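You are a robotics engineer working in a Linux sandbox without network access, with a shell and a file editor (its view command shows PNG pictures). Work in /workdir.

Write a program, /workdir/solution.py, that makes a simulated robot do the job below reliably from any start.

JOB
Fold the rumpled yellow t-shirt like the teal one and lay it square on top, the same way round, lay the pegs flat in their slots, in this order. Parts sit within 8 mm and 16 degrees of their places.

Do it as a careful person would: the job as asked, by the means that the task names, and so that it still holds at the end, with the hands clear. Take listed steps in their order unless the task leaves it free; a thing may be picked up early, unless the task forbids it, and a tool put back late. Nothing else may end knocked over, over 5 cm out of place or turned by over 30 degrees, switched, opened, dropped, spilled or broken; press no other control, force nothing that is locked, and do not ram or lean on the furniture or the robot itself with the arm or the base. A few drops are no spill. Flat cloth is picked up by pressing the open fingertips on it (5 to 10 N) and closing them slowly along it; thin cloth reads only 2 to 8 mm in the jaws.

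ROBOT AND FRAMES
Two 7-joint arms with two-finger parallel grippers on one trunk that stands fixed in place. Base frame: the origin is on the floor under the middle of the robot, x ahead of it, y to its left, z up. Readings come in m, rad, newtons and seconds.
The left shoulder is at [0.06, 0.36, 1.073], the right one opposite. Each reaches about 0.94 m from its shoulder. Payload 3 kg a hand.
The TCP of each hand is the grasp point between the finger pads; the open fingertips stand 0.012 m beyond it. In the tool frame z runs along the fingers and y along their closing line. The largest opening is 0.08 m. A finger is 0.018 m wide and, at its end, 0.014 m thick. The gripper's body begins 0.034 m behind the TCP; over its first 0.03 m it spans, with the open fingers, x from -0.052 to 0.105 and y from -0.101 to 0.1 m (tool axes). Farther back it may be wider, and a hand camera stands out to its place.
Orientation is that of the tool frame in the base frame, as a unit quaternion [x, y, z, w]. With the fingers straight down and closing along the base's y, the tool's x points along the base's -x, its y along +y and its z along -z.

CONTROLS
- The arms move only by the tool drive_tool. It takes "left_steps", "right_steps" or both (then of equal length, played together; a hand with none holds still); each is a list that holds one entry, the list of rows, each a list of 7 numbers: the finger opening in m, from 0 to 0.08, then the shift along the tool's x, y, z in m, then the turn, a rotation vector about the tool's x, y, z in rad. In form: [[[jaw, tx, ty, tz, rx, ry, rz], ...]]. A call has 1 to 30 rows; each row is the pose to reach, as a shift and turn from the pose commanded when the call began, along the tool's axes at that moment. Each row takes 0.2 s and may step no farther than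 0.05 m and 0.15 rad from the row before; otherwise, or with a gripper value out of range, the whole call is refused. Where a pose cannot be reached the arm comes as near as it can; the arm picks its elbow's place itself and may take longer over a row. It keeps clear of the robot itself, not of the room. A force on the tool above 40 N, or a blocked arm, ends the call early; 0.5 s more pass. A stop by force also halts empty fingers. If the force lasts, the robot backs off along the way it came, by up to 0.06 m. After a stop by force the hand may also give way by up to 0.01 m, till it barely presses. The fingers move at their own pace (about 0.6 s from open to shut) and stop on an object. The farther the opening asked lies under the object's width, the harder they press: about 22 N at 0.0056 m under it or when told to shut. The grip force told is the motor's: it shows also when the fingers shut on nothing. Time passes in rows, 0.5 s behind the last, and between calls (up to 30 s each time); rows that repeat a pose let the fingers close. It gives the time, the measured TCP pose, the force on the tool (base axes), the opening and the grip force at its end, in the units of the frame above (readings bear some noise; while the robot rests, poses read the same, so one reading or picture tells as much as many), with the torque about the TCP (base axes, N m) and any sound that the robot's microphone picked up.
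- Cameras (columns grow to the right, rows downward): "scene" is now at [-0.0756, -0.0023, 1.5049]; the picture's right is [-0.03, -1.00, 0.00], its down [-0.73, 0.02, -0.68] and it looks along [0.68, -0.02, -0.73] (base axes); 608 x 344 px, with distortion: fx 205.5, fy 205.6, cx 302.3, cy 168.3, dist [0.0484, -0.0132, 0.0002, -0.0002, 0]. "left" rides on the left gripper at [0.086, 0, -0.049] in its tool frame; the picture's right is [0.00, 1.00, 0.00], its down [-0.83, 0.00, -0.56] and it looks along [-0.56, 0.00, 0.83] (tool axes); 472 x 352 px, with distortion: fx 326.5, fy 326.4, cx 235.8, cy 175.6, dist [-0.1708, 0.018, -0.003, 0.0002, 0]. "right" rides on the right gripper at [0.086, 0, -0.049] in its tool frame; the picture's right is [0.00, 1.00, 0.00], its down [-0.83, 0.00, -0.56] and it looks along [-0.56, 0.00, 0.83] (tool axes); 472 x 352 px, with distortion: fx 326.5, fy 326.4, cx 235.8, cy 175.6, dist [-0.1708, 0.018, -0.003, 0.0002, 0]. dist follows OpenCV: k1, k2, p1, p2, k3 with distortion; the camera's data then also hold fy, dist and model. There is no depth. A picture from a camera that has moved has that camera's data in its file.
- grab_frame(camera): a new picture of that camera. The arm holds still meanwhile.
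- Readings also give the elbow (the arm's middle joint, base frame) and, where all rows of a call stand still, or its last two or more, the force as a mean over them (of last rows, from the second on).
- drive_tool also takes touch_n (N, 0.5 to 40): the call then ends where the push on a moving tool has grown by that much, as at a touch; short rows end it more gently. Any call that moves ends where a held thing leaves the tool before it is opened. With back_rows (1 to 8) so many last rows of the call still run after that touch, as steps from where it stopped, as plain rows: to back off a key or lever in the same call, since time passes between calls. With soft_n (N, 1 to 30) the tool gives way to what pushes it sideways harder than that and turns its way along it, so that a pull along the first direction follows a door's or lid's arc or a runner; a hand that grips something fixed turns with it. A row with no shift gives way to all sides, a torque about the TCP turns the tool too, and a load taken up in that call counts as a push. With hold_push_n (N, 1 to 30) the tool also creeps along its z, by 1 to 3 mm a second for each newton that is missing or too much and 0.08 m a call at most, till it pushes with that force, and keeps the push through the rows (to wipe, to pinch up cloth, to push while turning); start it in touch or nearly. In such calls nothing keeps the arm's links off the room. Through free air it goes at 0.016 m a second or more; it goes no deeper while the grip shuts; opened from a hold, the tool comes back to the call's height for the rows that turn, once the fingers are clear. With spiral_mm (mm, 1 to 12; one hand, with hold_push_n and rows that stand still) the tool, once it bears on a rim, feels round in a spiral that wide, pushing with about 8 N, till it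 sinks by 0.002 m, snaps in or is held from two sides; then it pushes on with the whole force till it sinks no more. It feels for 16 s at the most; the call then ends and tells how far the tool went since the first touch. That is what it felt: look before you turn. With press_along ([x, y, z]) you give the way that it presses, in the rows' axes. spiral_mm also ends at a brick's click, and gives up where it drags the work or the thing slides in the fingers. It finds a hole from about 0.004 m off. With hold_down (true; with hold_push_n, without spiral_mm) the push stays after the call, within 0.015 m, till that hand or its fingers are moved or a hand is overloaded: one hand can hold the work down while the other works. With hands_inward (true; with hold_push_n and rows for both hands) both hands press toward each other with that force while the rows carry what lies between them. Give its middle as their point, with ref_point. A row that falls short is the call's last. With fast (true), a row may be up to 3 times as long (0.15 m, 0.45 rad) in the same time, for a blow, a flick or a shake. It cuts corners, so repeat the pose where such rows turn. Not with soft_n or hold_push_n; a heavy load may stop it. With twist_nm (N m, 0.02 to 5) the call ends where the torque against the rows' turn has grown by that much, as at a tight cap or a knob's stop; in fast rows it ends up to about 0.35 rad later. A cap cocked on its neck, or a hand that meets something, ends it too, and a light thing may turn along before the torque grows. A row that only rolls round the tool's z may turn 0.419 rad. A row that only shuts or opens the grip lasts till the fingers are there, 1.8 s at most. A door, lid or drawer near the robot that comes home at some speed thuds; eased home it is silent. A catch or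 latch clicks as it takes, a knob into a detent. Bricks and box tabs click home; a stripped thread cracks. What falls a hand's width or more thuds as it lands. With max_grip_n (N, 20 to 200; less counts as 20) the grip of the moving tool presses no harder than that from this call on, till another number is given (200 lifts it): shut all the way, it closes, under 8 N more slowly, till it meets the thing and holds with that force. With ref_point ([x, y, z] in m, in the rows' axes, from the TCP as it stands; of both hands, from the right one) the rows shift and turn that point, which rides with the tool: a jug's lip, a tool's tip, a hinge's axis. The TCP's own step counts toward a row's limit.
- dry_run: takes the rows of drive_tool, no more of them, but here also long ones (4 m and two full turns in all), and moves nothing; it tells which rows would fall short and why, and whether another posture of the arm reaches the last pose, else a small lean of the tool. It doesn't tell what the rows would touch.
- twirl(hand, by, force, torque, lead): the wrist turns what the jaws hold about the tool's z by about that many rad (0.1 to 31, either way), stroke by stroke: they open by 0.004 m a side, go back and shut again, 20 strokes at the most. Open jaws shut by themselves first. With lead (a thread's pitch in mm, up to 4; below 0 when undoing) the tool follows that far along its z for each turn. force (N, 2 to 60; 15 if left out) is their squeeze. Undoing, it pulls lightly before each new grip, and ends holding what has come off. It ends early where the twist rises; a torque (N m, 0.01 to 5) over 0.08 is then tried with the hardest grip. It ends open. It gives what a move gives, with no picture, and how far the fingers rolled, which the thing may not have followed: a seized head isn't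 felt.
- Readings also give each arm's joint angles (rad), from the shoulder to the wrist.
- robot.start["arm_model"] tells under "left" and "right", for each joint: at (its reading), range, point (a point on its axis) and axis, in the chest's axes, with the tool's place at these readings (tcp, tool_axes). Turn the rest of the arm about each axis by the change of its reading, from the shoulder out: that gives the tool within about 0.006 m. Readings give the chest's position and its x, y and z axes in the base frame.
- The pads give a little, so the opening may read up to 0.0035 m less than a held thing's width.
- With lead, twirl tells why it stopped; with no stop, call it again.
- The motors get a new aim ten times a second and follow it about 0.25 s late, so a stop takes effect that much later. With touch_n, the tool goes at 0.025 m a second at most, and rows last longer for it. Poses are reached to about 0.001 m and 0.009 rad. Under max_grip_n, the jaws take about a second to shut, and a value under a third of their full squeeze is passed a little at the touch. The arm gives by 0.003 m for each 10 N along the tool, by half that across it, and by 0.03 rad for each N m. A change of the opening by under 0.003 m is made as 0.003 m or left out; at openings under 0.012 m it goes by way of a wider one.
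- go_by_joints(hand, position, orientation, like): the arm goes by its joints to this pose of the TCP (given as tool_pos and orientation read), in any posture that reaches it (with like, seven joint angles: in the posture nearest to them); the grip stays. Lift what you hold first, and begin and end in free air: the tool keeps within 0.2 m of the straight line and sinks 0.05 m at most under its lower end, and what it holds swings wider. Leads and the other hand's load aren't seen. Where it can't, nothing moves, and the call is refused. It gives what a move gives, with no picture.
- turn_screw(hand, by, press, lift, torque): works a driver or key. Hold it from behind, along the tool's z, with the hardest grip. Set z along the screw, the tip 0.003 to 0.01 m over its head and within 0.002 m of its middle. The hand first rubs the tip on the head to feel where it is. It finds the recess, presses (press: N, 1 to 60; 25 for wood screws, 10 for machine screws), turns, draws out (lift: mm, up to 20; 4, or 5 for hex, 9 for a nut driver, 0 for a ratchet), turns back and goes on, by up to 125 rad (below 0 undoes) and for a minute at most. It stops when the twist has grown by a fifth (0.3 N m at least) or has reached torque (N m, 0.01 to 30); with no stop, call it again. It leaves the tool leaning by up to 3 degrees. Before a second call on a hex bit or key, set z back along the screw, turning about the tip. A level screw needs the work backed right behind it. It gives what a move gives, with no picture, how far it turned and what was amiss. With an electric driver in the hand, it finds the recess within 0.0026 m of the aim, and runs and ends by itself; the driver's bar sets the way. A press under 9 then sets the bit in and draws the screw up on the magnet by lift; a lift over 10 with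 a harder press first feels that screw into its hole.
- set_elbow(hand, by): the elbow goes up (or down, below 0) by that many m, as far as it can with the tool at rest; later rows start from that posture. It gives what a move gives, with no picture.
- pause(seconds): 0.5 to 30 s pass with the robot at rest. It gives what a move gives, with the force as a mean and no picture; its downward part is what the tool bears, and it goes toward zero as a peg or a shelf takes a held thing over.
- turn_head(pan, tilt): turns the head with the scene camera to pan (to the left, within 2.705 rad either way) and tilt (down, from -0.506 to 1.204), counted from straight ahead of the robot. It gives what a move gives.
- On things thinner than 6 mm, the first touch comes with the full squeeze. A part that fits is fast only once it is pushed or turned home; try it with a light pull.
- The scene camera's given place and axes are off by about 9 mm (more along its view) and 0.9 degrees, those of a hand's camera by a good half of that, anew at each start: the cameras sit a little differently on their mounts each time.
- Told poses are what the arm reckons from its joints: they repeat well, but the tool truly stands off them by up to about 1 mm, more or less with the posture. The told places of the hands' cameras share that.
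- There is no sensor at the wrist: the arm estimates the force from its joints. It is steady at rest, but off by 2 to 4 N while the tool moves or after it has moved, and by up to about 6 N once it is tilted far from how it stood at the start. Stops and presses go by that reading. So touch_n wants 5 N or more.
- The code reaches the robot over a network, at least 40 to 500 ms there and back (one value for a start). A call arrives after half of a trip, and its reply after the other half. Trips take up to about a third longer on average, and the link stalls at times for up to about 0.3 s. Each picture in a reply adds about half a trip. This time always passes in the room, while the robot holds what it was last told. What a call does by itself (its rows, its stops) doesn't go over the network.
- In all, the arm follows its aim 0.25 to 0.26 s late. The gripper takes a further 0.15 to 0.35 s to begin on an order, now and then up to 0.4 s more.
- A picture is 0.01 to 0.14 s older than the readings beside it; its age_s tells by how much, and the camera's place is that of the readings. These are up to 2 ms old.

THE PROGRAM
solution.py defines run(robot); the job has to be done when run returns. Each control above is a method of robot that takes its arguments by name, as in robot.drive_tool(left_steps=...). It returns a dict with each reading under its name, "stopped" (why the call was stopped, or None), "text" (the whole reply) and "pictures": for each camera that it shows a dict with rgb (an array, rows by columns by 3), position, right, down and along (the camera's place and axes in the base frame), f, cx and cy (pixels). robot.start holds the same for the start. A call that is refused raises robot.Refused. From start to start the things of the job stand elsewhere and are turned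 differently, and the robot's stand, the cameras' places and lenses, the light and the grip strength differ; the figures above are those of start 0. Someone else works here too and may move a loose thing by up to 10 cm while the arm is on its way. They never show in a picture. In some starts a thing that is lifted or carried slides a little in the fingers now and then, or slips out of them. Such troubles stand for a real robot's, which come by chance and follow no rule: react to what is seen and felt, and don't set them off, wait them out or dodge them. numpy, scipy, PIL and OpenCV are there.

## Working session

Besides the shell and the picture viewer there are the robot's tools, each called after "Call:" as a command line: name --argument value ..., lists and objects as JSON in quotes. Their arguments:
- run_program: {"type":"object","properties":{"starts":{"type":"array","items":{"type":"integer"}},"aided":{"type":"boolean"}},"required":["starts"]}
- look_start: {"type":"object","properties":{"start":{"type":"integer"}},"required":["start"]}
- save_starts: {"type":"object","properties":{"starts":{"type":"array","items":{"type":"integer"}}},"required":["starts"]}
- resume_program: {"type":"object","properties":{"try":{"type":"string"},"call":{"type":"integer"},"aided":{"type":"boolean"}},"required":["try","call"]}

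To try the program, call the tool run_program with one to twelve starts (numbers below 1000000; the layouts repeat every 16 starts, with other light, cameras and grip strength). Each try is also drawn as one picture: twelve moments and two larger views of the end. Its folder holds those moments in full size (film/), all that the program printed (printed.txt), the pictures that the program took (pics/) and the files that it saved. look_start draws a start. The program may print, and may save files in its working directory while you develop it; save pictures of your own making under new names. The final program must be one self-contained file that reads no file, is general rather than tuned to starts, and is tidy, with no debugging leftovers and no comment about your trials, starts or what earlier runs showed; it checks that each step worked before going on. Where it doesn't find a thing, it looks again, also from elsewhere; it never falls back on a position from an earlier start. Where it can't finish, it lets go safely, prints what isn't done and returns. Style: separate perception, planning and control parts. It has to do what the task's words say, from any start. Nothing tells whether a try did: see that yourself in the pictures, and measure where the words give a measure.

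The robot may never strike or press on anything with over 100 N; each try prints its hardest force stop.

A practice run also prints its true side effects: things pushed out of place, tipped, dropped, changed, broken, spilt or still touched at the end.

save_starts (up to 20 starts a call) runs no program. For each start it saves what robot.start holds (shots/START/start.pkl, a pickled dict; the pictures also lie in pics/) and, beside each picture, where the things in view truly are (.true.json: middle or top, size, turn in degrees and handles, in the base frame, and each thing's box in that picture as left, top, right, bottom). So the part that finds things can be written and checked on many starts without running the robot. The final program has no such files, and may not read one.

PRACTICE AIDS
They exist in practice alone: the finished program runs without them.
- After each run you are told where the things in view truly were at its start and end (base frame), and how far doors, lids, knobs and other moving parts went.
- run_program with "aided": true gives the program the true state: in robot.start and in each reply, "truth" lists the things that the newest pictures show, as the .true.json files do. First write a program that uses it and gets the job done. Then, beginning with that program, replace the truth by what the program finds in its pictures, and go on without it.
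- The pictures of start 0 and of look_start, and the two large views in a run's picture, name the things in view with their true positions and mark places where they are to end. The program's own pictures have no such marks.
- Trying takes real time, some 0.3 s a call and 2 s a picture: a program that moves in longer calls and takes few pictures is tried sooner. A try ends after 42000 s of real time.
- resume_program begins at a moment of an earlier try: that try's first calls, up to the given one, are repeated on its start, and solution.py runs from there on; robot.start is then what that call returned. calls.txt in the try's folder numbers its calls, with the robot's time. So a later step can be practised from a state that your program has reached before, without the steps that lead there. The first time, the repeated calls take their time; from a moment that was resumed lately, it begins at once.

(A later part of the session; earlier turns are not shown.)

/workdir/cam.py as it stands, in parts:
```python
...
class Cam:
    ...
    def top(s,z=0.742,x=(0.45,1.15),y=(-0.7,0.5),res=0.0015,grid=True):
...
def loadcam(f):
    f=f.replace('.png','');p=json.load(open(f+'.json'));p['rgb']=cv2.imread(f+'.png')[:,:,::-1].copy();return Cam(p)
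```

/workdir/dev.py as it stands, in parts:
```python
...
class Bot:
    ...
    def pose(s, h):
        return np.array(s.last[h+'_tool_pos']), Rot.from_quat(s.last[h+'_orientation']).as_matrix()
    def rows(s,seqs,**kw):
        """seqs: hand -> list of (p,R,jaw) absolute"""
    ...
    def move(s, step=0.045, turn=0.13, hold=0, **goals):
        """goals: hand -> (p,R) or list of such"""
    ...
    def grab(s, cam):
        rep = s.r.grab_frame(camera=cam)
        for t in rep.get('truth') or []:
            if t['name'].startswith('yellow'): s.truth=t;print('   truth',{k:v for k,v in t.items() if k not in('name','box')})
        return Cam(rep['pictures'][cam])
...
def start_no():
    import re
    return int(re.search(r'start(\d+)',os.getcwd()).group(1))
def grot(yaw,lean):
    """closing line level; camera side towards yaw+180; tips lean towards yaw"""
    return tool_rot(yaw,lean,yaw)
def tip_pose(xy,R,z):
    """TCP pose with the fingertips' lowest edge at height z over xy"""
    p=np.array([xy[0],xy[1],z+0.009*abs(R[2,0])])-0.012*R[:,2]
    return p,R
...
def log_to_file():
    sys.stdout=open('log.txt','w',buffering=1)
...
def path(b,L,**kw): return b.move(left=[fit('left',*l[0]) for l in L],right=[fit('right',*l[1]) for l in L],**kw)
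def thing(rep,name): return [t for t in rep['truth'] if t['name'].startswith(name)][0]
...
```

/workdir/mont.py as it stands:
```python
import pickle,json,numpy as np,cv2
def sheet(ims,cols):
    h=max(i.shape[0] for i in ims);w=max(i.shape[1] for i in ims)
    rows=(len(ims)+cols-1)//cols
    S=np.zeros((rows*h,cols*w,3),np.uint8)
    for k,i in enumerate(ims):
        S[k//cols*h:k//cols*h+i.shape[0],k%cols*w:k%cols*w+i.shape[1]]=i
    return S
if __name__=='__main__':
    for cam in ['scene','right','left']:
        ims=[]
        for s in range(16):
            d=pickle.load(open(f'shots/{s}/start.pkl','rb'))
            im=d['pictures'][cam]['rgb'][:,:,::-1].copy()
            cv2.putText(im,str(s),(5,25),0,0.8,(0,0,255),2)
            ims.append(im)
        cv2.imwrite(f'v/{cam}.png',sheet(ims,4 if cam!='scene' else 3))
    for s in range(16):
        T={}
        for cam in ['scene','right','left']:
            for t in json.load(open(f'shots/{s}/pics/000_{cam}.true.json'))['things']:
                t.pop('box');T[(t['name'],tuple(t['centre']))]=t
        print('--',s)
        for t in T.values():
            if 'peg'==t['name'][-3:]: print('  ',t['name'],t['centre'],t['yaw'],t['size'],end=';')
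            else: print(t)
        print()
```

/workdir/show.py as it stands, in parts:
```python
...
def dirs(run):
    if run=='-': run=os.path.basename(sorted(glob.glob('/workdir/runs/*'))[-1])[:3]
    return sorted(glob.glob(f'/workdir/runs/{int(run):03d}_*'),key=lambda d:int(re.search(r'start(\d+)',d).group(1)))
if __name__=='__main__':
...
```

Call:
run_program --starts '[0,1,2,3,4,5,6,7,8,9,10,11]' --aided true

```text
start 0: the program ran to its end; ended at 125 s after 48 calls; force stops 0; side effects: none; picture: runs/011_start0/film.png
truly, at the start (base frame, m): yellow t-shirt middle [0.821, -0.126, 0.772], its own corners (two of the hem, then the upper outer ends) [[0.742, -0.13, 0.741], [0.814, -0.122, 0.741], [0.87, -0.224, 0.741], [0.766, -0.049, 0.741]], the middle of its top edge [0.905, -0.148, 0.745], 21% lying open; peg holder middle [0.862, 0.3, 0.753], turned -92.0 degrees; red peg middle [0.747, 0.37, 0.754], turned -8.0 degrees; red peg middle [0.745, 0.304, 0.754], turned -178.0 degrees; red peg middle [0.742, 0.238, 0.754], turned 3.0 degrees; red peg middle [0.643, 0.348, 0.754], turned 167.0 degrees; red peg middle [0.64, 0.268, 0.754], turned -16.0 degrees; cork mat middle [0.757, 0.304, 0.743], turned -92.0 degrees
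truly, at the end (base frame, m): yellow t-shirt middle [0.797, -0.489, 0.801], its own corners (two of the hem, then the upper outer ends) [[0.914, -0.439, 0.774], [0.86, -0.519, 0.796], [0.848, -0.467, 0.815], [0.929, -0.405, 0.755]], the middle of its top edge [0.88, -0.54, 0.79], 29% lying open; peg holder middle [0.862, 0.3, 0.753], turned -92.0 degrees; red peg middle [0.747, 0.37, 0.754], turned -8.0 degrees; red peg middle [0.745, 0.304, 0.754], turned -178.0 degrees; red peg middle [0.742, 0.238, 0.754], turned 3.0 degrees; red peg middle [0.643, 0.348, 0.754], turned 167.0 degrees; red peg middle [0.64, 0.268, 0.754], turned -16.0 degrees; folded teal t-shirt middle [0.782, -0.5, 0.777], turned -91.0 degrees; folded red t-shirt middle [0.78, -0.499, 0.756], turned -94.0 degrees; white laundry board middle [0.779, -0.497, 0.743], turned -93.0 degrees; cork mat middle [0.757, 0.304, 0.743], turned -92.0 degrees; hall door lever middle [0.589, -0.834, 1.021], turned to -0.0 degrees (shut 0.0, open 40.0)
truly, parts that move: hall door lever turns from 0 (shut) to 40 (open) degrees: -0 at the start, -0 to -0 on the way, -0 at the end

start 1: the program ran to its end; ended at 130 s after 48 calls; force stops 0; side effects: none; picture: runs/011_start1/film.png
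truly, at the start (base frame, m): yellow t-shirt middle [0.821, -0.126, 0.772], its own corners (two of the hem, then the upper outer ends) [[0.742, -0.13, 0.741], [0.814, -0.122, 0.741], [0.87, -0.225, 0.741], [0.766, -0.049, 0.741]], the middle of its top edge [0.905, -0.149, 0.745], 21% lying open; peg holder middle [0.864, 0.285, 0.753], turned -90.0 degrees; red peg middle [0.748, 0.352, 0.754], turned -6.0 degrees; red peg middle [0.747, 0.286, 0.754], turned -176.0 degrees; red peg middle [0.747, 0.22, 0.754], turned 5.0 degrees; red peg middle [0.645, 0.327, 0.754], turned 169.0 degrees; red peg middle [0.644, 0.247, 0.754], turned -14.0 degrees
truly, at the end (base frame, m): yellow t-shirt middle [0.774, -0.46, 0.809], its own corners (two of the hem, then the upper outer ends) [[0.826, -0.429, 0.789], [0.886, -0.47, 0.778], [0.861, -0.416, 0.789], [0.836, -0.47, 0.804]], the middle of its top edge [0.865, -0.475, 0.802], 22% lying open; peg holder middle [0.864, 0.285, 0.753], turned -90.0 degrees; red peg middle [0.748, 0.352, 0.754], turned -6.0 degrees; red peg middle [0.747, 0.286, 0.754], turned -176.0 degrees; red peg middle [0.747, 0.22, 0.754], turned 5.0 degrees; red peg middle [0.645, 0.327, 0.754], turned 169.0 degrees; red peg middle [0.644, 0.247, 0.754], turned -14.0 degrees; folded teal t-shirt middle [0.757, -0.46, 0.777], turned -71.0 degrees; folded red t-shirt middle [0.754, -0.455, 0.756], turned -74.0 degrees; white laundry board middle [0.753, -0.458, 0.743], turned -72.0 degrees; cork mat middle [0.759, 0.286, 0.743], turned -90.0 degrees; hall door lever middle [0.588, -0.834, 1.021], turned to -0.0 degrees (shut 0.0, open 40.0)
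truly, parts that move: hall door lever turns from 0 (shut) to 40 (open) degrees: -0 at the start, -0 to -0 on the way, -0 at the end

start 2: the program ran to its end; ended at 121 s after 48 calls; force stops 0; side effects: none; picture: runs/011_start2/film.png
truly, at the start (base frame, m): yellow t-shirt middle [0.821, -0.126, 0.772], its own corners (two of the hem, then the upper outer ends) [[0.742, -0.13, 0.741], [0.814, -0.122, 0.741], [0.87, -0.224, 0.741], [0.766, -0.049, 0.741]], the middle of its top edge [0.905, -0.148, 0.745], 21% lying open; peg holder middle [0.863, 0.295, 0.753], turned -90.0 degrees; red peg middle [0.746, 0.361, 0.754], turned -6.0 degrees; red peg middle [0.746, 0.295, 0.754], turned -176.0 degrees; red peg middle [0.746, 0.229, 0.754], turned 5.0 degrees; red peg middle [0.643, 0.335, 0.754], turned 169.0 degrees; red peg middle [0.643, 0.255, 0.754], turned -14.0 degrees; cork mat middle [0.758, 0.295, 0.743], turned -90.0 degrees
truly, at the end (base frame, m): yellow t-shirt middle [0.759, -0.514, 0.803], its own corners (two of the hem, then the upper outer ends) [[0.804, -0.49, 0.793], [0.829, -0.563, 0.806], [0.815, -0.506, 0.816], [0.883, -0.438, 0.746]], the middle of its top edge [0.834, -0.566, 0.807], 29% lying open; peg holder middle [0.863, 0.295, 0.753], turned -90.0 degrees; red peg middle [0.746, 0.361, 0.754], turned -6.0 degrees; red peg middle [0.746, 0.295, 0.754], turned -176.0 degrees; red peg middle [0.746, 0.229, 0.754], turned 5.0 degrees; red peg middle [0.643, 0.335, 0.754], turned 169.0 degrees; red peg middle [0.643, 0.255, 0.754], turned -14.0 degrees; folded teal t-shirt middle [0.73, -0.509, 0.777], turned -89.0 degrees; folded red t-shirt middle [0.729, -0.506, 0.756], turned -92.0 degrees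; white laundry board middle [0.728, -0.506, 0.743], turned -90.0 degrees; cork mat middle [0.758, 0.295, 0.743], turned -90.0 degrees; hall door lever middle [0.589, -0.834, 1.021], turned to -0.0 degrees (shut 0.0, open 40.0)
truly, parts that move: hall door lever turns from 0 (shut) to 40 (open) degrees: -0 at the start, -0 to -0 on the way, -0 at the end

start 3: the program ran to its end; ended at 118 s after 43 calls; force stops 0; side effects: none; picture: runs/011_start3/film.png
truly, at the start (base frame, m): yellow t-shirt middle [0.821, -0.126, 0.772], its own corners (two of the hem, then the upper outer ends) [[0.742, -0.13, 0.741], [0.814, -0.122, 0.741], [0.87, -0.225, 0.741], [0.766, -0.049, 0.741]], the middle of its top edge [0.905, -0.149, 0.745], 21% lying open; peg holder middle [0.863, 0.295, 0.753], turned -90.0 degrees; red peg middle [0.746, 0.361, 0.754], turned -6.0 degrees; red peg middle [0.746, 0.295, 0.754], turned -176.0 degrees; red peg middle [0.746, 0.229, 0.754], turned 5.0 degrees; red peg middle [0.643, 0.335, 0.754], turned 169.0 degrees; red peg middle [0.643, 0.255, 0.754], turned -14.0 degrees; cork mat middle [0.758, 0.295, 0.743], turned -90.0 degrees
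truly, at the end (base frame, m): yellow t-shirt middle [0.775, -0.417, 0.805], its own corners (two of the hem, then the upper outer ends) [[0.835, -0.354, 0.78], [0.839, -0.495, 0.749], [0.809, -0.428, 0.788], [0.838, -0.333, 0.751]], the middle of its top edge [0.803, -0.413, 0.793], 27% lying open; peg holder middle [0.863, 0.295, 0.753], turned -90.0 degrees; red peg middle [0.746, 0.361, 0.754], turned -6.0 degrees; red peg middle [0.746, 0.295, 0.754], turned -176.0 degrees; red peg middle [0.746, 0.229, 0.754], turned 5.0 degrees; red peg middle [0.643, 0.335, 0.754], turned 169.0 degrees; red peg middle [0.643, 0.255, 0.754], turned -14.0 degrees; folded teal t-shirt middle [0.729, -0.426, 0.777], turned -88.0 degrees; folded red t-shirt middle [0.728, -0.422, 0.756], turned -90.0 degrees; white laundry board middle [0.726, -0.423, 0.743], turned -89.0 degrees; cork mat middle [0.758, 0.295, 0.743], turned -90.0 degrees; hall door lever middle [0.588, -0.834, 1.021], turned to -0.0 degrees (shut 0.0, open 40.0)
truly, parts that move: hall door lever turns from 0 (shut) to 40 (open) degrees: -0 at the start, -0 to -0 on the way, -0 at the end

start 4: the program ran to its end; ended at 106 s after 43 calls; force stops 0; side effects: none; picture: runs/011_start4/film.png
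truly, at the start (base frame, m): yellow t-shirt middle [0.821, -0.126, 0.772], its own corners (two of the hem, then the upper outer ends) [[0.742, -0.13, 0.741], [0.814, -0.122, 0.741], [0.87, -0.225, 0.741], [0.766, -0.049, 0.741]], the middle of its top edge [0.905, -0.149, 0.745], 21% lying open; peg holder middle [0.863, 0.295, 0.753], turned -90.0 degrees; red peg middle [0.746, 0.361, 0.754], turned -6.0 degrees; red peg middle [0.746, 0.295, 0.754], turned -176.0 degrees; red peg middle [0.746, 0.229, 0.754], turned 5.0 degrees; red peg middle [0.643, 0.335, 0.754], turned 169.0 degrees; red peg middle [0.643, 0.255, 0.754], turned -14.0 degrees
truly, at the end (base frame, m): yellow t-shirt middle [0.799, -0.5, 0.808], its own corners (two of the hem, then the upper outer ends) [[0.871, -0.465, 0.785], [0.806, -0.522, 0.789], [0.864, -0.532, 0.792], [0.886, -0.472, 0.791]], the middle of its top edge [0.883, -0.512, 0.801], 23% lying open; peg holder middle [0.863, 0.295, 0.753], turned -90.0 degrees; red peg middle [0.746, 0.361, 0.754], turned -6.0 degrees; red peg middle [0.746, 0.295, 0.754], turned -176.0 degrees; red peg middle [0.746, 0.229, 0.754], turned 5.0 degrees; red peg middle [0.643, 0.335, 0.754], turned 169.0 degrees; red peg middle [0.643, 0.255, 0.754], turned -14.0 degrees; folded teal t-shirt middle [0.759, -0.509, 0.777], turned -89.0 degrees; folded red t-shirt middle [0.758, -0.506, 0.756], turned -91.0 degrees; white laundry board middle [0.757, -0.506, 0.743], turned -90.0 degrees; cork mat middle [0.758, 0.295, 0.743], turned -90.0 degrees; hall door lever middle [0.588, -0.834, 1.021], turned to -0.0 degrees (shut 0.0, open 40.0)
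truly, parts that move: hall door lever turns from 0 (shut) to 40 (open) degrees: -0 at the start, -0 to -0 on the way, -0 at the end

start 5: the program ran to its end; ended at 104 s after 43 calls; force stops 0; side effects: none; picture: runs/011_start5/film.png
truly, at the start (base frame, m): yellow t-shirt middle [0.821, -0.126, 0.772], its own corners (two of the hem, then the upper outer ends) [[0.742, -0.13, 0.741], [0.814, -0.122, 0.741], [0.87, -0.224, 0.741], [0.766, -0.049, 0.741]], the middle of its top edge [0.905, -0.148, 0.745], 21% lying open; peg holder middle [0.863, 0.29, 0.753], turned -90.0 degrees; red peg middle [0.746, 0.356, 0.754], turned -6.0 degrees; red peg middle [0.746, 0.29, 0.754], turned -176.0 degrees; red peg middle [0.746, 0.224, 0.754], turned 5.0 degrees; red peg middle [0.643, 0.33, 0.754], turned 169.0 degrees; red peg middle [0.643, 0.25, 0.754], turned -14.0 degrees
truly, at the end (base frame, m): yellow t-shirt middle [0.702, -0.08, 0.75], its own corners (two of the hem, then the upper outer ends) [[0.782, 0.09, 0.742], [0.684, 0.129, 0.742], [0.761, -0.159, 0.741], [0.682, -0.172, 0.745]], the middle of its top edge [0.715, -0.248, 0.744], 48% lying open; peg holder middle [0.863, 0.29, 0.753], turned -90.0 degrees; red peg middle [0.746, 0.356, 0.754], turned -6.0 degrees; red peg middle [0.746, 0.29, 0.754], turned -176.0 degrees; red peg middle [0.746, 0.224, 0.754], turned 5.0 degrees; red peg middle [0.643, 0.33, 0.754], turned 169.0 degrees; red peg middle [0.643, 0.25, 0.754], turned -14.0 degrees; folded teal t-shirt middle [0.78, -0.445, 0.777], turned -87.0 degrees; folded red t-shirt middle [0.78, -0.44, 0.756], turned -89.0 degrees; white laundry board middle [0.777, -0.442, 0.743], turned -88.0 degrees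; cork mat middle [0.758, 0.29, 0.743], turned -90.0 degrees; hall door lever middle [0.589, -0.834, 1.021], turned to -0.0 degrees (shut 0.0, open 40.0)
truly, parts that move: hall door lever turns from 0 (shut) to 40 (open) degrees: -0 at the start, -0 to -0 on the way, -0 at the end

start 6: the program ran to its end; ended at 121 s after 49 calls; force stops 0; side effects: none; picture: runs/011_start6/film.png
truly, at the start (base frame, m): yellow t-shirt middle [0.821, -0.126, 0.772], its own corners (two of the hem, then the upper outer ends) [[0.742, -0.13, 0.741], [0.814, -0.122, 0.741], [0.87, -0.224, 0.741], [0.766, -0.049, 0.741]], the middle of its top edge [0.905, -0.148, 0.745], 21% lying open; peg holder middle [0.861, 0.264, 0.753], turned -92.0 degrees; red peg middle [0.746, 0.333, 0.754], turned -8.0 degrees; red peg middle [0.745, 0.267, 0.754], turned -178.0 degrees; red peg middle [0.743, 0.201, 0.754], turned 3.0 degrees; red peg middle [0.643, 0.31, 0.754], turned 167.0 degrees; red peg middle [0.64, 0.23, 0.754], turned -16.0 degrees
truly, at the end (base frame, m): yellow t-shirt middle [0.764, -0.463, 0.806], its own corners (two of the hem, then the upper outer ends) [[0.837, -0.43, 0.792], [0.78, -0.5, 0.789], [0.873, -0.483, 0.744], [0.828, -0.427, 0.803]], the middle of its top edge [0.847, -0.47, 0.792], 24% lying open; peg holder middle [0.861, 0.264, 0.753], turned -92.0 degrees; red peg middle [0.746, 0.333, 0.754], turned -8.0 degrees; red peg middle [0.745, 0.267, 0.754], turned -178.0 degrees; red peg middle [0.743, 0.201, 0.754], turned 3.0 degrees; red peg middle [0.643, 0.31, 0.754], turned 167.0 degrees; red peg middle [0.64, 0.23, 0.754], turned -16.0 degrees; folded teal t-shirt middle [0.73, -0.473, 0.777], turned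 -82.0 degrees; folded red t-shirt middle [0.73, -0.464, 0.756], turned -84.0 degrees; white laundry board middle [0.727, -0.47, 0.743], turned -83.0 degrees; cork mat middle [0.757, 0.267, 0.743], turned -92.0 degrees; hall door lever middle [0.589, -0.834, 1.021], turned to -0.0 degrees (shut 0.0, open 40.0)
truly, parts that move: hall door lever turns from 0 (shut) to 40 (open) degrees: -0 at the start, -0 to -0 on the way, -0 at the end

start 7: the program ran to its end; ended at 128 s after 48 calls; force stops 0; side effects: none; picture: runs/011_start7/film.png
truly, at the start (base frame, m): yellow t-shirt middle [0.821, -0.126, 0.772], its own corners (two of the hem, then the upper outer ends) [[0.742, -0.13, 0.741], [0.814, -0.122, 0.741], [0.87, -0.225, 0.741], [0.766, -0.049, 0.741]], the middle of its top edge [0.905, -0.149, 0.745], 21% lying open; peg holder middle [0.863, 0.295, 0.753], turned -90.0 degrees; red peg middle [0.746, 0.361, 0.754], turned -6.0 degrees; red peg middle [0.746, 0.295, 0.754], turned -176.0 degrees; red peg middle [0.746, 0.229, 0.754], turned 5.0 degrees; red peg middle [0.643, 0.335, 0.754], turned 169.0 degrees; red peg middle [0.643, 0.255, 0.754], turned -14.0 degrees; cork mat middle [0.758, 0.295, 0.743], turned -90.0 degrees
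truly, at the end (base frame, m): yellow t-shirt middle [0.82, -0.422, 0.818], its own corners (two of the hem, then the upper outer ends) [[0.837, -0.317, 0.761], [0.781, -0.394, 0.801], [0.8, -0.387, 0.79], [0.855, -0.344, 0.769]], the middle of its top edge [0.81, -0.39, 0.789], 21% lying open; peg holder middle [0.863, 0.295, 0.753], turned -90.0 degrees; red peg middle [0.746, 0.361, 0.754], turned -6.0 degrees; red peg middle [0.746, 0.295, 0.754], turned -176.0 degrees; red peg middle [0.746, 0.229, 0.754], turned 5.0 degrees; red peg middle [0.643, 0.335, 0.754], turned 169.0 degrees; red peg middle [0.643, 0.255, 0.754], turned -14.0 degrees; folded teal t-shirt middle [0.769, -0.453, 0.777], turned -81.0 degrees; folded red t-shirt middle [0.769, -0.444, 0.756], turned -83.0 degrees; white laundry board middle [0.766, -0.45, 0.743], turned -82.0 degrees; cork mat middle [0.758, 0.295, 0.743], turned -90.0 degrees; hall door lever middle [0.588, -0.834, 1.021], turned to -0.0 degrees (shut 0.0, open 40.0)
truly, parts that move: hall door lever turns from 0 (shut) to 40 (open) degrees: -0 at the start, -0 to -0 on the way, -0 at the end

start 8: the program ran to its end; ended at 108 s after 47 calls; force stops 0; side effects: none; picture: runs/011_start8/film.png
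truly, at the start (base frame, m): yellow t-shirt middle [0.821, -0.126, 0.772], its own corners (two of the hem, then the upper outer ends) [[0.742, -0.13, 0.741], [0.814, -0.122, 0.741], [0.87, -0.224, 0.741], [0.766, -0.049, 0.741]], the middle of its top edge [0.905, -0.148, 0.745], 21% lying open; peg holder middle [0.863, 0.295, 0.753], turned -90.0 degrees; red peg middle [0.746, 0.361, 0.754], turned -6.0 degrees; red peg middle [0.746, 0.295, 0.754], turned -176.0 degrees; red peg middle [0.746, 0.229, 0.754], turned 5.0 degrees; red peg middle [0.643, 0.335, 0.754], turned 169.0 degrees; red peg middle [0.643, 0.255, 0.754], turned -14.0 degrees
truly, at the end (base frame, m): yellow t-shirt middle [0.812, -0.494, 0.814], its own corners (two of the hem, then the upper outer ends) [[0.847, -0.48, 0.794], [0.782, -0.521, 0.789], [0.83, -0.467, 0.789], [0.889, -0.455, 0.792]], the middle of its top edge [0.897, -0.484, 0.808], 19% lying open; peg holder middle [0.863, 0.295, 0.753], turned -90.0 degrees; red peg middle [0.746, 0.361, 0.754], turned -6.0 degrees; red peg middle [0.746, 0.295, 0.754], turned -176.0 degrees; red peg middle [0.746, 0.229, 0.754], turned 5.0 degrees; red peg middle [0.643, 0.335, 0.754], turned 169.0 degrees; red peg middle [0.643, 0.255, 0.754], turned -14.0 degrees; folded teal t-shirt middle [0.763, -0.499, 0.777], turned -101.0 degrees; folded red t-shirt middle [0.761, -0.5, 0.756], turned -104.0 degrees; white laundry board middle [0.761, -0.496, 0.743], turned -102.0 degrees; hall door lever middle [0.589, -0.834, 1.021], turned to -0.0 degrees (shut 0.0, open 40.0); cork mat middle [0.758, 0.295, 0.743], turned -90.0 degrees
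truly, parts that move: hall door lever turns from 0 (shut) to 40 (open) degrees: -0 at the start, -0 to -0 on the way, -0 at the end

start 9: the program ran to its end; ended at 105 s after 47 calls; force stops 0; side effects: none; picture: runs/011_start9/film.png
truly, at the start (base frame, m): yellow t-shirt middle [0.821, -0.126, 0.772], its own corners (two of the hem, then the upper outer ends) [[0.742, -0.13, 0.741], [0.814, -0.122, 0.741], [0.87, -0.224, 0.741], [0.766, -0.049, 0.741]], the middle of its top edge [0.905, -0.148, 0.745], 21% lying open; peg holder middle [0.857, 0.293, 0.753], turned -96.0 degrees; red peg middle [0.748, 0.371, 0.754], turned -12.0 degrees; red peg middle [0.74, 0.305, 0.754], turned 178.0 degrees; red peg middle [0.733, 0.239, 0.754], turned -1.0 degrees; red peg middle [0.642, 0.356, 0.754], turned 163.0 degrees; red peg middle [0.634, 0.276, 0.754], turned -20.0 degrees
truly, at the end (base frame, m): yellow t-shirt middle [0.711, -0.075, 0.749], its own corners (two of the hem, then the upper outer ends) [[0.787, 0.096, 0.742], [0.695, 0.132, 0.742], [0.771, -0.153, 0.741], [0.705, -0.177, 0.747]], the middle of its top edge [0.73, -0.246, 0.742], 49% lying open; peg holder middle [0.857, 0.293, 0.753], turned -96.0 degrees; red peg middle [0.748, 0.371, 0.754], turned -12.0 degrees; red peg middle [0.74, 0.305, 0.754], turned 178.0 degrees; red peg middle [0.733, 0.239, 0.754], turned -1.0 degrees; red peg middle [0.642, 0.356, 0.754], turned 163.0 degrees; red peg middle [0.634, 0.276, 0.754], turned -20.0 degrees; folded teal t-shirt middle [0.772, -0.488, 0.777], turned -107.0 degrees; folded red t-shirt middle [0.771, -0.484, 0.756], turned -110.0 degrees; white laundry board middle [0.771, -0.485, 0.743], turned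 -108.0 degrees; hall door lever middle [0.589, -0.834, 1.021], turned to -0.0 degrees (shut 0.0, open 40.0); cork mat middle [0.752, 0.304, 0.743], turned -96.0 degrees
truly, parts that move: hall door lever turns from 0 (shut) to 40 (open) degrees: -0 at the start, -0 to -0 on the way, -0 at the end

start 10: the program ran to its end; ended at 128 s after 46 calls; force stops 0; side effects: none; picture: runs/011_start10/film.png
truly, at the start (base frame, m): yellow t-shirt middle [0.821, -0.126, 0.772], its own corners (two of the hem, then the upper outer ends) [[0.742, -0.13, 0.741], [0.814, -0.122, 0.741], [0.87, -0.224, 0.741], [0.766, -0.049, 0.741]], the middle of its top edge [0.905, -0.148, 0.745], 21% lying open; peg holder middle [0.861, 0.27, 0.753], turned -95.0 degrees; red peg middle [0.751, 0.347, 0.754], turned -11.0 degrees; red peg middle [0.745, 0.281, 0.754], turned 179.0 degrees; red peg middle [0.739, 0.215, 0.754], turned 0.0 degrees; red peg middle [0.646, 0.331, 0.754], turned 164.0 degrees; red peg middle [0.638, 0.251, 0.754], turned -19.0 degrees; cork mat middle [0.757, 0.28, 0.743], turned -95.0 degrees
truly, at the end (base frame, m): yellow t-shirt middle [0.804, -0.44, 0.792], its own corners (two of the hem, then the upper outer ends) [[0.781, -0.501, 0.798], [0.689, -0.493, 0.791], [0.846, -0.328, 0.758], [0.779, -0.399, 0.788]], the middle of its top edge [0.747, -0.355, 0.747], 27% lying open; peg holder middle [0.861, 0.27, 0.753], turned -95.0 degrees; red peg middle [0.751, 0.347, 0.754], turned -11.0 degrees; red peg middle [0.745, 0.281, 0.754], turned 179.0 degrees; red peg middle [0.739, 0.215, 0.754], turned 0.0 degrees; red peg middle [0.646, 0.331, 0.754], turned 164.0 degrees; red peg middle [0.638, 0.251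, 0.754], turned -19.0 degrees; folded teal t-shirt middle [0.766, -0.501, 0.777], turned -89.0 degrees; folded red t-shirt middle [0.765, -0.497, 0.756], turned -91.0 degrees; white laundry board middle [0.764, -0.498, 0.743], turned -90.0 degrees; cork mat middle [0.757, 0.28, 0.743], turned -95.0 degrees; hall door lever middle [0.589, -0.834, 1.021], turned to -0.0 degrees (shut 0.0, open 40.0)
truly, parts that move: hall door lever turns from 0 (shut) to 40 (open) degrees: -0 at the start, -0 to -0 on the way, -0 at the end

start 11: the program ran to its end; ended at 92 s after 36 calls; force stops 0; side effects: none; picture: runs/011_start11/film.png
truly, at the start (base frame, m): yellow t-shirt middle [0.821, -0.126, 0.772], its own corners (two of the hem, then the upper outer ends) [[0.742, -0.13, 0.741], [0.814, -0.122, 0.741], [0.87, -0.225, 0.741], [0.766, -0.049, 0.741]], the middle of its top edge [0.905, -0.149, 0.745], 21% lying open; peg holder middle [0.863, 0.304, 0.753], turned -96.0 degrees; red peg middle [0.754, 0.382, 0.754], turned -12.0 degrees; red peg middle [0.747, 0.317, 0.754], turned 178.0 degrees; red peg middle [0.739, 0.251, 0.754], turned -1.0 degrees; red peg middle [0.649, 0.368, 0.754], turned 163.0 degrees; red peg middle [0.64, 0.289, 0.754], turned -20.0 degrees; cork mat middle [0.759, 0.316, 0.743], turned -96.0 degrees
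truly, at the end (base frame, m): yellow t-shirt middle [0.79, -0.457, 0.806], its own corners (two of the hem, then the upper outer ends) [[0.83, -0.394, 0.805], [0.787, -0.522, 0.789], [0.9, -0.451, 0.751], [0.829, -0.405, 0.815]], the middle of its top edge [0.859, -0.476, 0.801], 24% lying open; peg holder middle [0.863, 0.304, 0.753], turned -96.0 degrees; red peg middle [0.754, 0.382, 0.754], turned -12.0 degrees; red peg middle [0.747, 0.317, 0.754], turned 178.0 degrees; red peg middle [0.739, 0.251, 0.754], turned -1.0 degrees; red peg middle [0.649, 0.368, 0.754], turned 163.0 degrees; red peg middle [0.64, 0.289, 0.754], turned -20.0 degrees; folded teal t-shirt middle [0.761, -0.467, 0.777], turned -75.0 degrees; folded red t-shirt middle [0.759, -0.458, 0.756], turned -78.0 degrees; white laundry board middle [0.757, -0.465, 0.743], turned -77.0 degrees; cork mat middle [0.759, 0.316, 0.743], turned -96.0 degrees; hall door lever middle [0.588, -0.834, 1.021], turned to -0.0 degrees (shut 0.0, open 40.0)
truly, parts that move: hall door lever turns from 0 (shut) to 40 (open) degrees: -0 at the start, -0 to -0 on the way, -0 at the end
```

```bash
cd /workdir; cat > st.py <<'E'
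import sys,cv2,glob,re,os
from show import dirs
from cam import *
from mont import sheet
# st.py RUN idx[,idx] x0 x1 y0 y1 z cols res : rectified top views of the idx-th right-camera picture
a=sys.argv;ims=[]
for d in dirs(a[1]):
    fs=[f for f in sorted(glob.glob(d+'/pics/*_right.png')) if '/000_' not in f]
    for i in a[2].split(','):
        if int(i)>=len(fs):continue
        im=loadcam(fs[int(i)]).top(z=float(a[7]),x=(float(a[3]),float(a[4])),y=(float(a[5]),float(a[6])),res=float(a[9]))
        cv2.putText(im,re.search(r'start(\d+)',d).group(1),(30,40),0,.7,(0,0,255),2);ims.append(im)
cv2.imwrite('v/'+(a[10] if len(a)>10 else 'a')+'.png',sheet(ims,int(a[8])))
E
python st.py 11 3 .52 .88 -.33 .19 .748 4 .0013 a; python st.py 11 -1 .58 .96 -.66 -.30 .8 6 .0014 b;  for s in 0 1 2 3 4 5 6 7 8 9 10 11; do echo -n "$s: "; grep -a strip runs/011_start$s/log.txt | awk '{printf "%.3f %.3f %.3f ",$2,$3,$4}'; sed -n '/^strip/,$p' runs/011_start$s/log.txt | grep -v truth | grep -o "o0\.0[01][0-9]*\|err [0-9][0-9]*[0-9]mm\|the [a-z ]*" | tr '\n' ' '; echo; done
```

```text
0: 0.602 0.777 -0.058 o0.0082 o0.0084 o0.0079 o0.0079 o0.0077 o0.0077 
1: 0.596 0.785 -0.062 o0.0084 o0.0066 o0.0038 o0.0038 o0.0038 o0.0038 
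2: 0.596 0.761 -0.056 o0.0081 o0.0086 o0.0084 o0.0067 o0.0067 o0.0062 o0.0043 
3: 0.592 0.771 -0.062 o0.0074 o0.0074 o0.0031 o0.0031 o0.0031 o0.0031 
4: 0.597 0.774 -0.062 o0.0074 o0.007 o0.0032 o0.0032 o0.0031 o0.0031 
5: 0.596 0.789 -0.059 o0.0071 o0.0068 
6: 0.591 0.775 -0.060 o0.0084 the arm was blocked  the commanded pose is now the measured one   err 349mm o0.0084 o0.0043 o0.0041 o0.0038 o0.0038 
7: 0.592 0.769 -0.058 o0.0075 the arm was blocked  the commanded pose is now the measured one   err 351mm the arm was blocked the commanded pose is now the measured one   err 18mm err 17mm o0.0072 the arm was blocked the commanded pose is now the measured one   err 33mm o0.002 o0.002 o0.0017 o0.0017 
8: 0.601 0.789 -0.061 o0.0074 the arm was blocked  the commanded pose is now the measured one   err 351mm o0.0074 o0.0019 the arm was blocked the commanded pose is now the measured one   err 42mm o0.0019 o0.0019 o0.0019 
9: 0.605 0.799 -0.062 o0.0066 the arm was blocked  the commanded pose is now the measured one   err 351mm o0.0066 the arm was blocked  the commanded pose is now the measured one   err 67mm 
10: 0.592 0.773 -0.059 o0.0076 the arm was blocked  the commanded pose is now the measured one   err 350mm the arm was blocked  the commanded pose is now the measured one   err 285mm err 73mm o0.0076 the arm was blocked the commanded pose is now the measured one   err 59mm err 62mm the arm was blocked  the commanded pose is now the measured one   err 40mm err 338mm o0.008 o0.0076 o0.0068 o0.0065 
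11: 0.595 0.782 -0.060 o0.0061 o0.0051 o0.0048 o0.0048 
```

View /workdir/v/a.png

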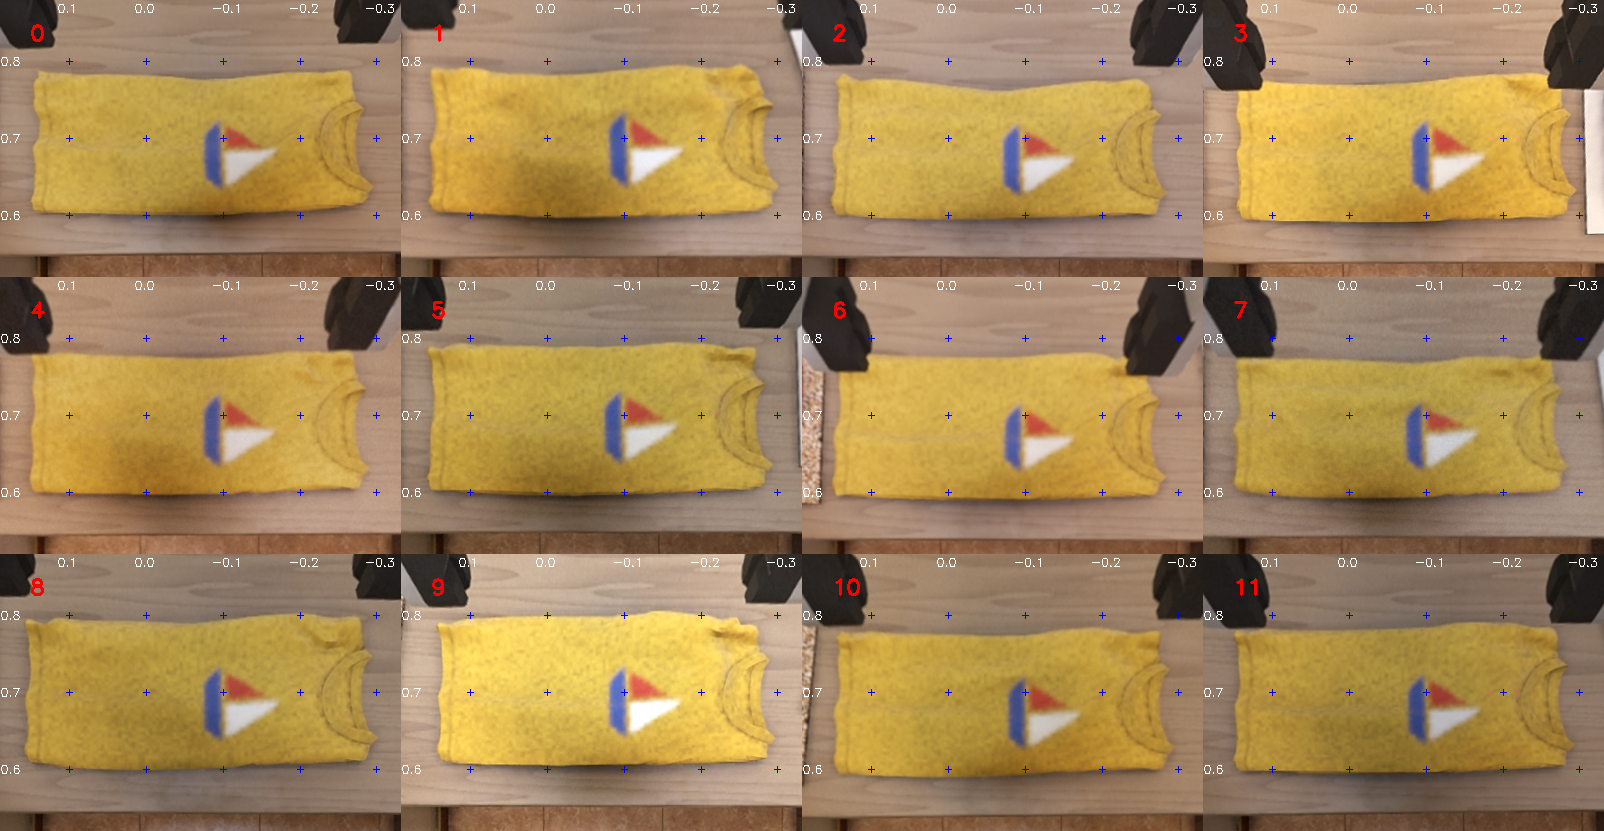

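View /workdir/v/b.png

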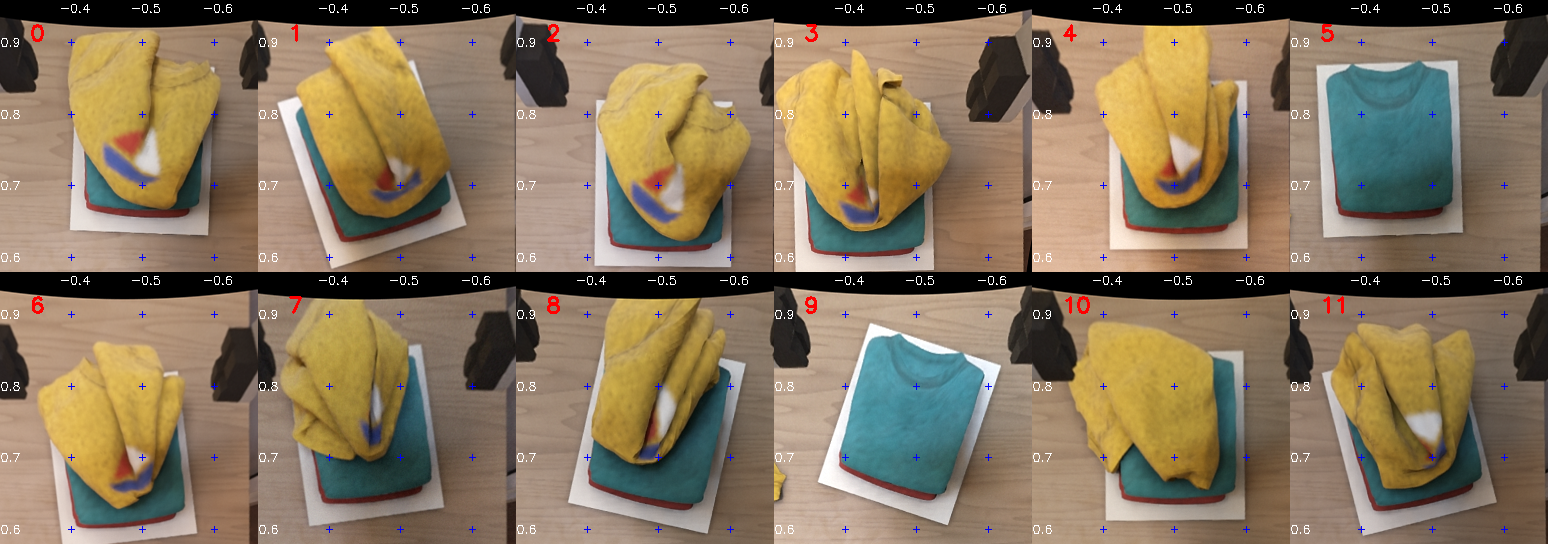

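```bash
cd /workdir; python - <<'E'
import cv2,glob
from mont import sheet
ims=[]
for s,idx in ((0,[4,5,6,8,9]),(1,[4,5,6,8,9]),(3,[4,5,6,7,8]),(5,[4,5,6,7,8])):
    fs=[f for f in sorted(glob.glob(f'runs/011_start{s}/pics/*.png')) if '/000_' not in f]
    for i in idx:
        im=cv2.resize(cv2.imread(fs[i]),None,fx=.75,fy=.75,interpolation=cv2.INTER_AREA);cv2.putText(im,f'{s}:'+fs[i][-12:-4],(10,20),0,.5,(0,0,255),1);ims.append(im)
cv2.imwrite('v/a.png',sheet(ims,5))
E
grep -a -B2 -A2 blocked runs/011_start6/log.txt | cut -c1-220; grep -a -i "block" runs/011_start6/calls.txt runs/011_start6/printed.txt | head -3
```

```text
[81.0] 3 rows 171s  {'hold_push_n': 7} | r [ 0.75  -0.06   0.758] err 2mm 0deg F[-0.9, 0.0, 6.9] o0.0084
   truth {'centre': [0.706, -0.075, 0.748], 'corners': [[0.639, -0.267, 0.753], [0.801, -0.223, 0.747], [0.805, 0.099, 0.745], [0.63, 0.14, 0.753]], 'top_z': 0.777, 'own_corners': [[0.772, 0.105, 0.742], [0.685, 0.136, 0
[84.6] 18 rows 221s stopped in row 1 (left hand): the arm was blocked (forearm on something outside); the commanded pose is now the measured one  | l [0.599 0.196 1.001] err 349mm 71deg F[-2.2, -0.1, 0.2] o0.0797
[86.5] 3 rows 108s  {'hold_push_n': 7, 'press_along': [0.6427876096865394, 0.0, 0.7660444431189781]} | l [0.599 0.195 0.998] err 4mm 0deg F[-1.7, -0.1, -0.5] o0.0
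[87.3] 1 rows 32s   | l [0.599 0.195 0.998] err 0mm 0deg F[-1.2, 0.0, -0.7] o0.0 | r [ 0.749 -0.059  0.76 ] err 1mm 0deg F[0.0, 0.9, 5.2] o0.0084
```

View /workdir/v/a.png

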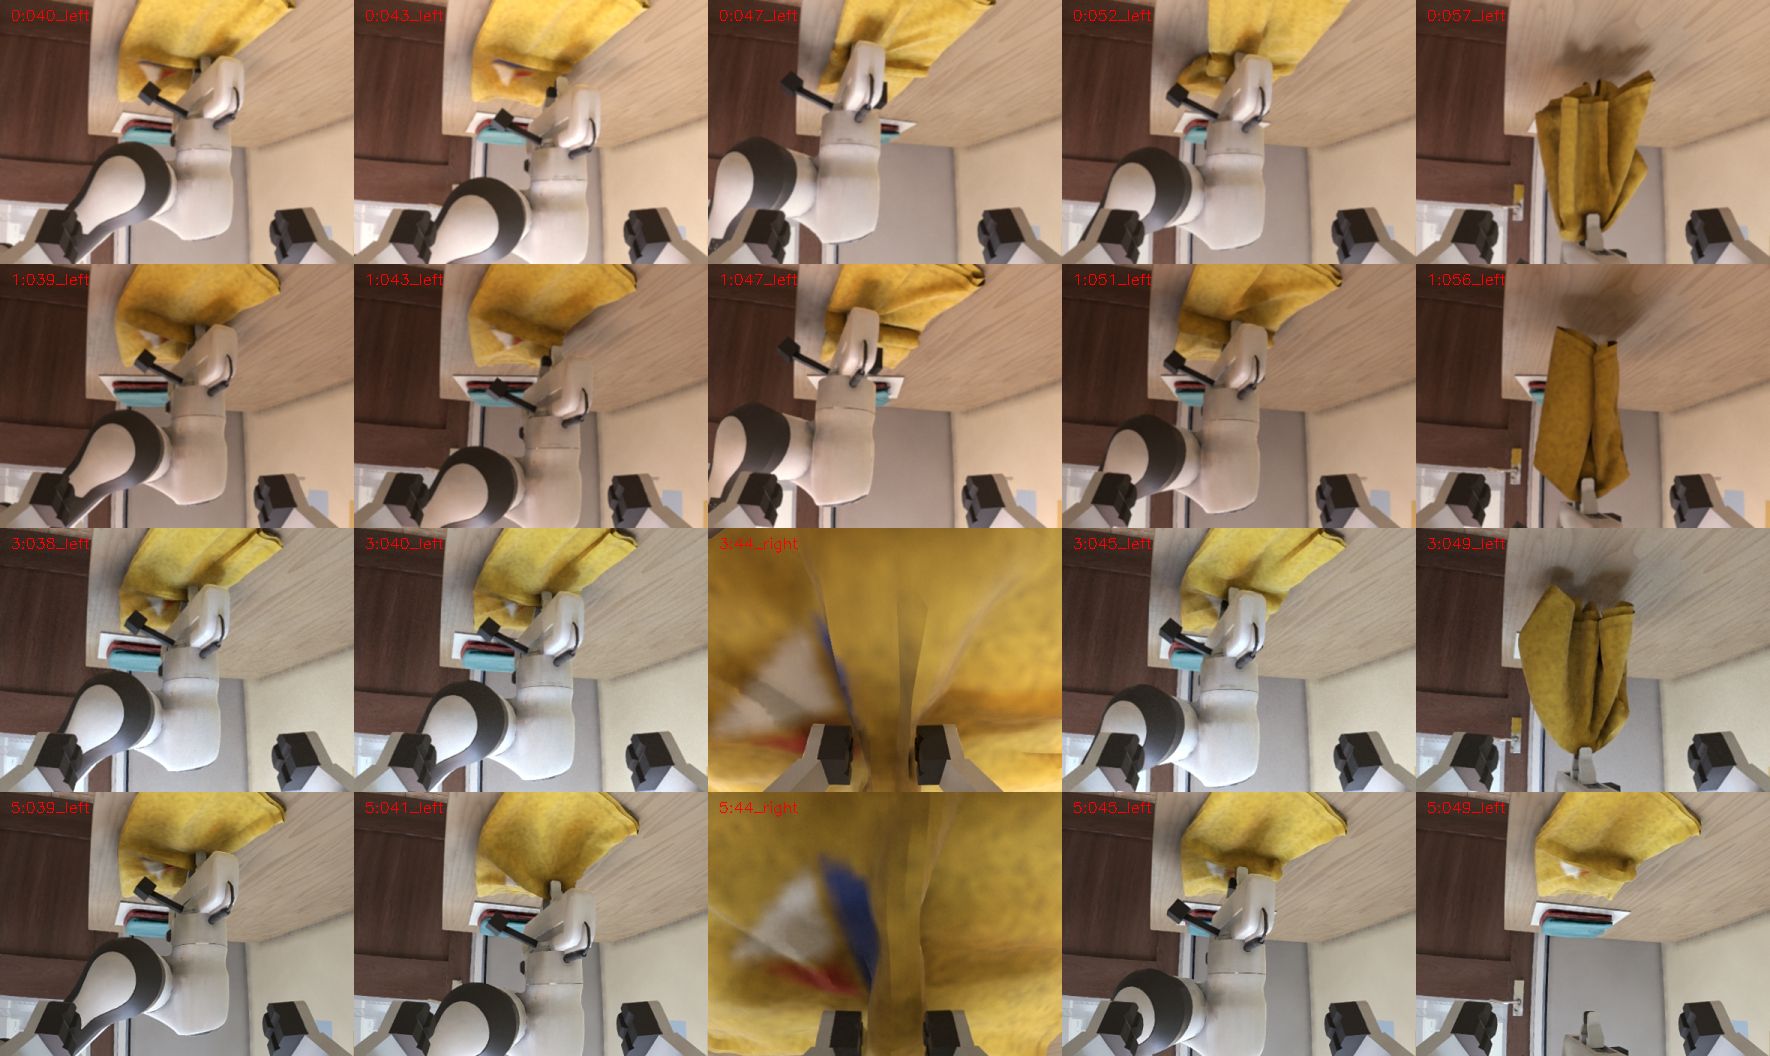

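```bash
cd /workdir; cp solution.py base11.py
sed -i "s| o{rep\[h+'_opening'\]}\"| o{rep[h+'_opening']} e{rep[h+'_elbow'][1]:.2f},{rep[h+'_elbow'][2]:.2f}\"|" dev.py
sed -i "s|if t\['name'\].startswith('yellow'): s.truth=t;print('   truth',{k:v for k,v in t.items() if k not in('name','box')})|if t['name'].startswith('yellow'): s.truth=t|" dev.py
cat > solution.py <<'E'
import sys; sys.path.insert(0,'/workdir')
from dev import *
def run(robot):
    log_to_file()
    b = Bot(robot); s=start_no()
    def look():
        b.move(right=[(b.pose('right')[0]+[0,0,0.1],None),([0.62,-0.45,1.08],grot(0,-15))]);rep=robot.grab_frame(camera='right')
        print([(t['name'][:10],t['centre'][:2],t['yaw']) for t in rep['truth'] if t['name'][:4] in('fold','whit')])
        bd=thing(rep,'white');psi=bd['yaw']+90;a=np.array([np.cos(np.radians(psi)),np.sin(np.radians(psi))])
        return np.array(bd['centre'][:2]),a,np.array([-a[1],a[0]]),psi
    c,a,u,psi=look()
    def drag(xy,R,z,F,d):
        p,_=tip_pose(xy,R,z+0.004);b.move(right=[(p+[0,0,0.1],R),(p+[0,0,0.015],R),(p,R)])
        dn=[float(x) for x in R.T@[0,0,-1]]
        b.rows({'right':[(*b.pose('right'),0.08)]*6},hold_push_n=F,press_along=dn)
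        p,R=b.pose('right');n=int(np.linalg.norm(d)/0.008)+1
        b.rows({'right':[(p+np.r_[d,0]*k/n,R,0.08) for k in range(1,n+1)]},hold_push_n=F,press_along=dn)
    def push(sg,d):
        R=grot(psi+90*sg,15);p,_=tip_pose(c-sg*u*0.135,R,0.7415)
        b.move(right=[(p+[0,0,0.1],R),(p+[0,0,0.015],R),(p,R)],hold=1)
        b.move(right=(p+sg*np.r_[u,0]*(d+0.011),R),step=0.008)
        b.move(right=(b.pose('right')[0]-sg*np.r_[u,0]*0.01,R))
    if s in(0,1):
        for d in((-0.035,0),(0,0.04),(0.035,-0.04)):
            drag(c-a*0.131,grot(psi,15),0.746,[12,26][s],np.array(d));c,a,u,psi=look()
    elif s==2:
        for d in((-0.035,0),(0,0.06)):
            drag(c,grot(psi,0),0.788,8,np.array(d));c,a,u,psi=look()
    else:
        push(1,0.06);c,a,u,psi=look();push(-1,0.06);c,a,u,psi=look()
    y=0.09
    b.move(right=([0.52,-0.15,0.95],grot(0,25)),left=([0.745,y,0.95],grot(0,0)))
    b.move(left=([0.745,y,0.78],grot(0,0)))
    R=grot(0,[25,30,35,40][s%4])
    b.move(right=[([0.48,-0.1,0.85],R),([0.48,y,0.79],R)])
    for x in(0.54,0.57,0.59,0.61,0.63): b.move(right=([x,y,0.79],R))
    b.grab('scene')
    b.move(right=[([0.48,y,0.80],R),([0.48,-0.1,0.85],R)],left=([0.745,y,0.95],grot(0,0)))
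E
```

```text
(no output)
```

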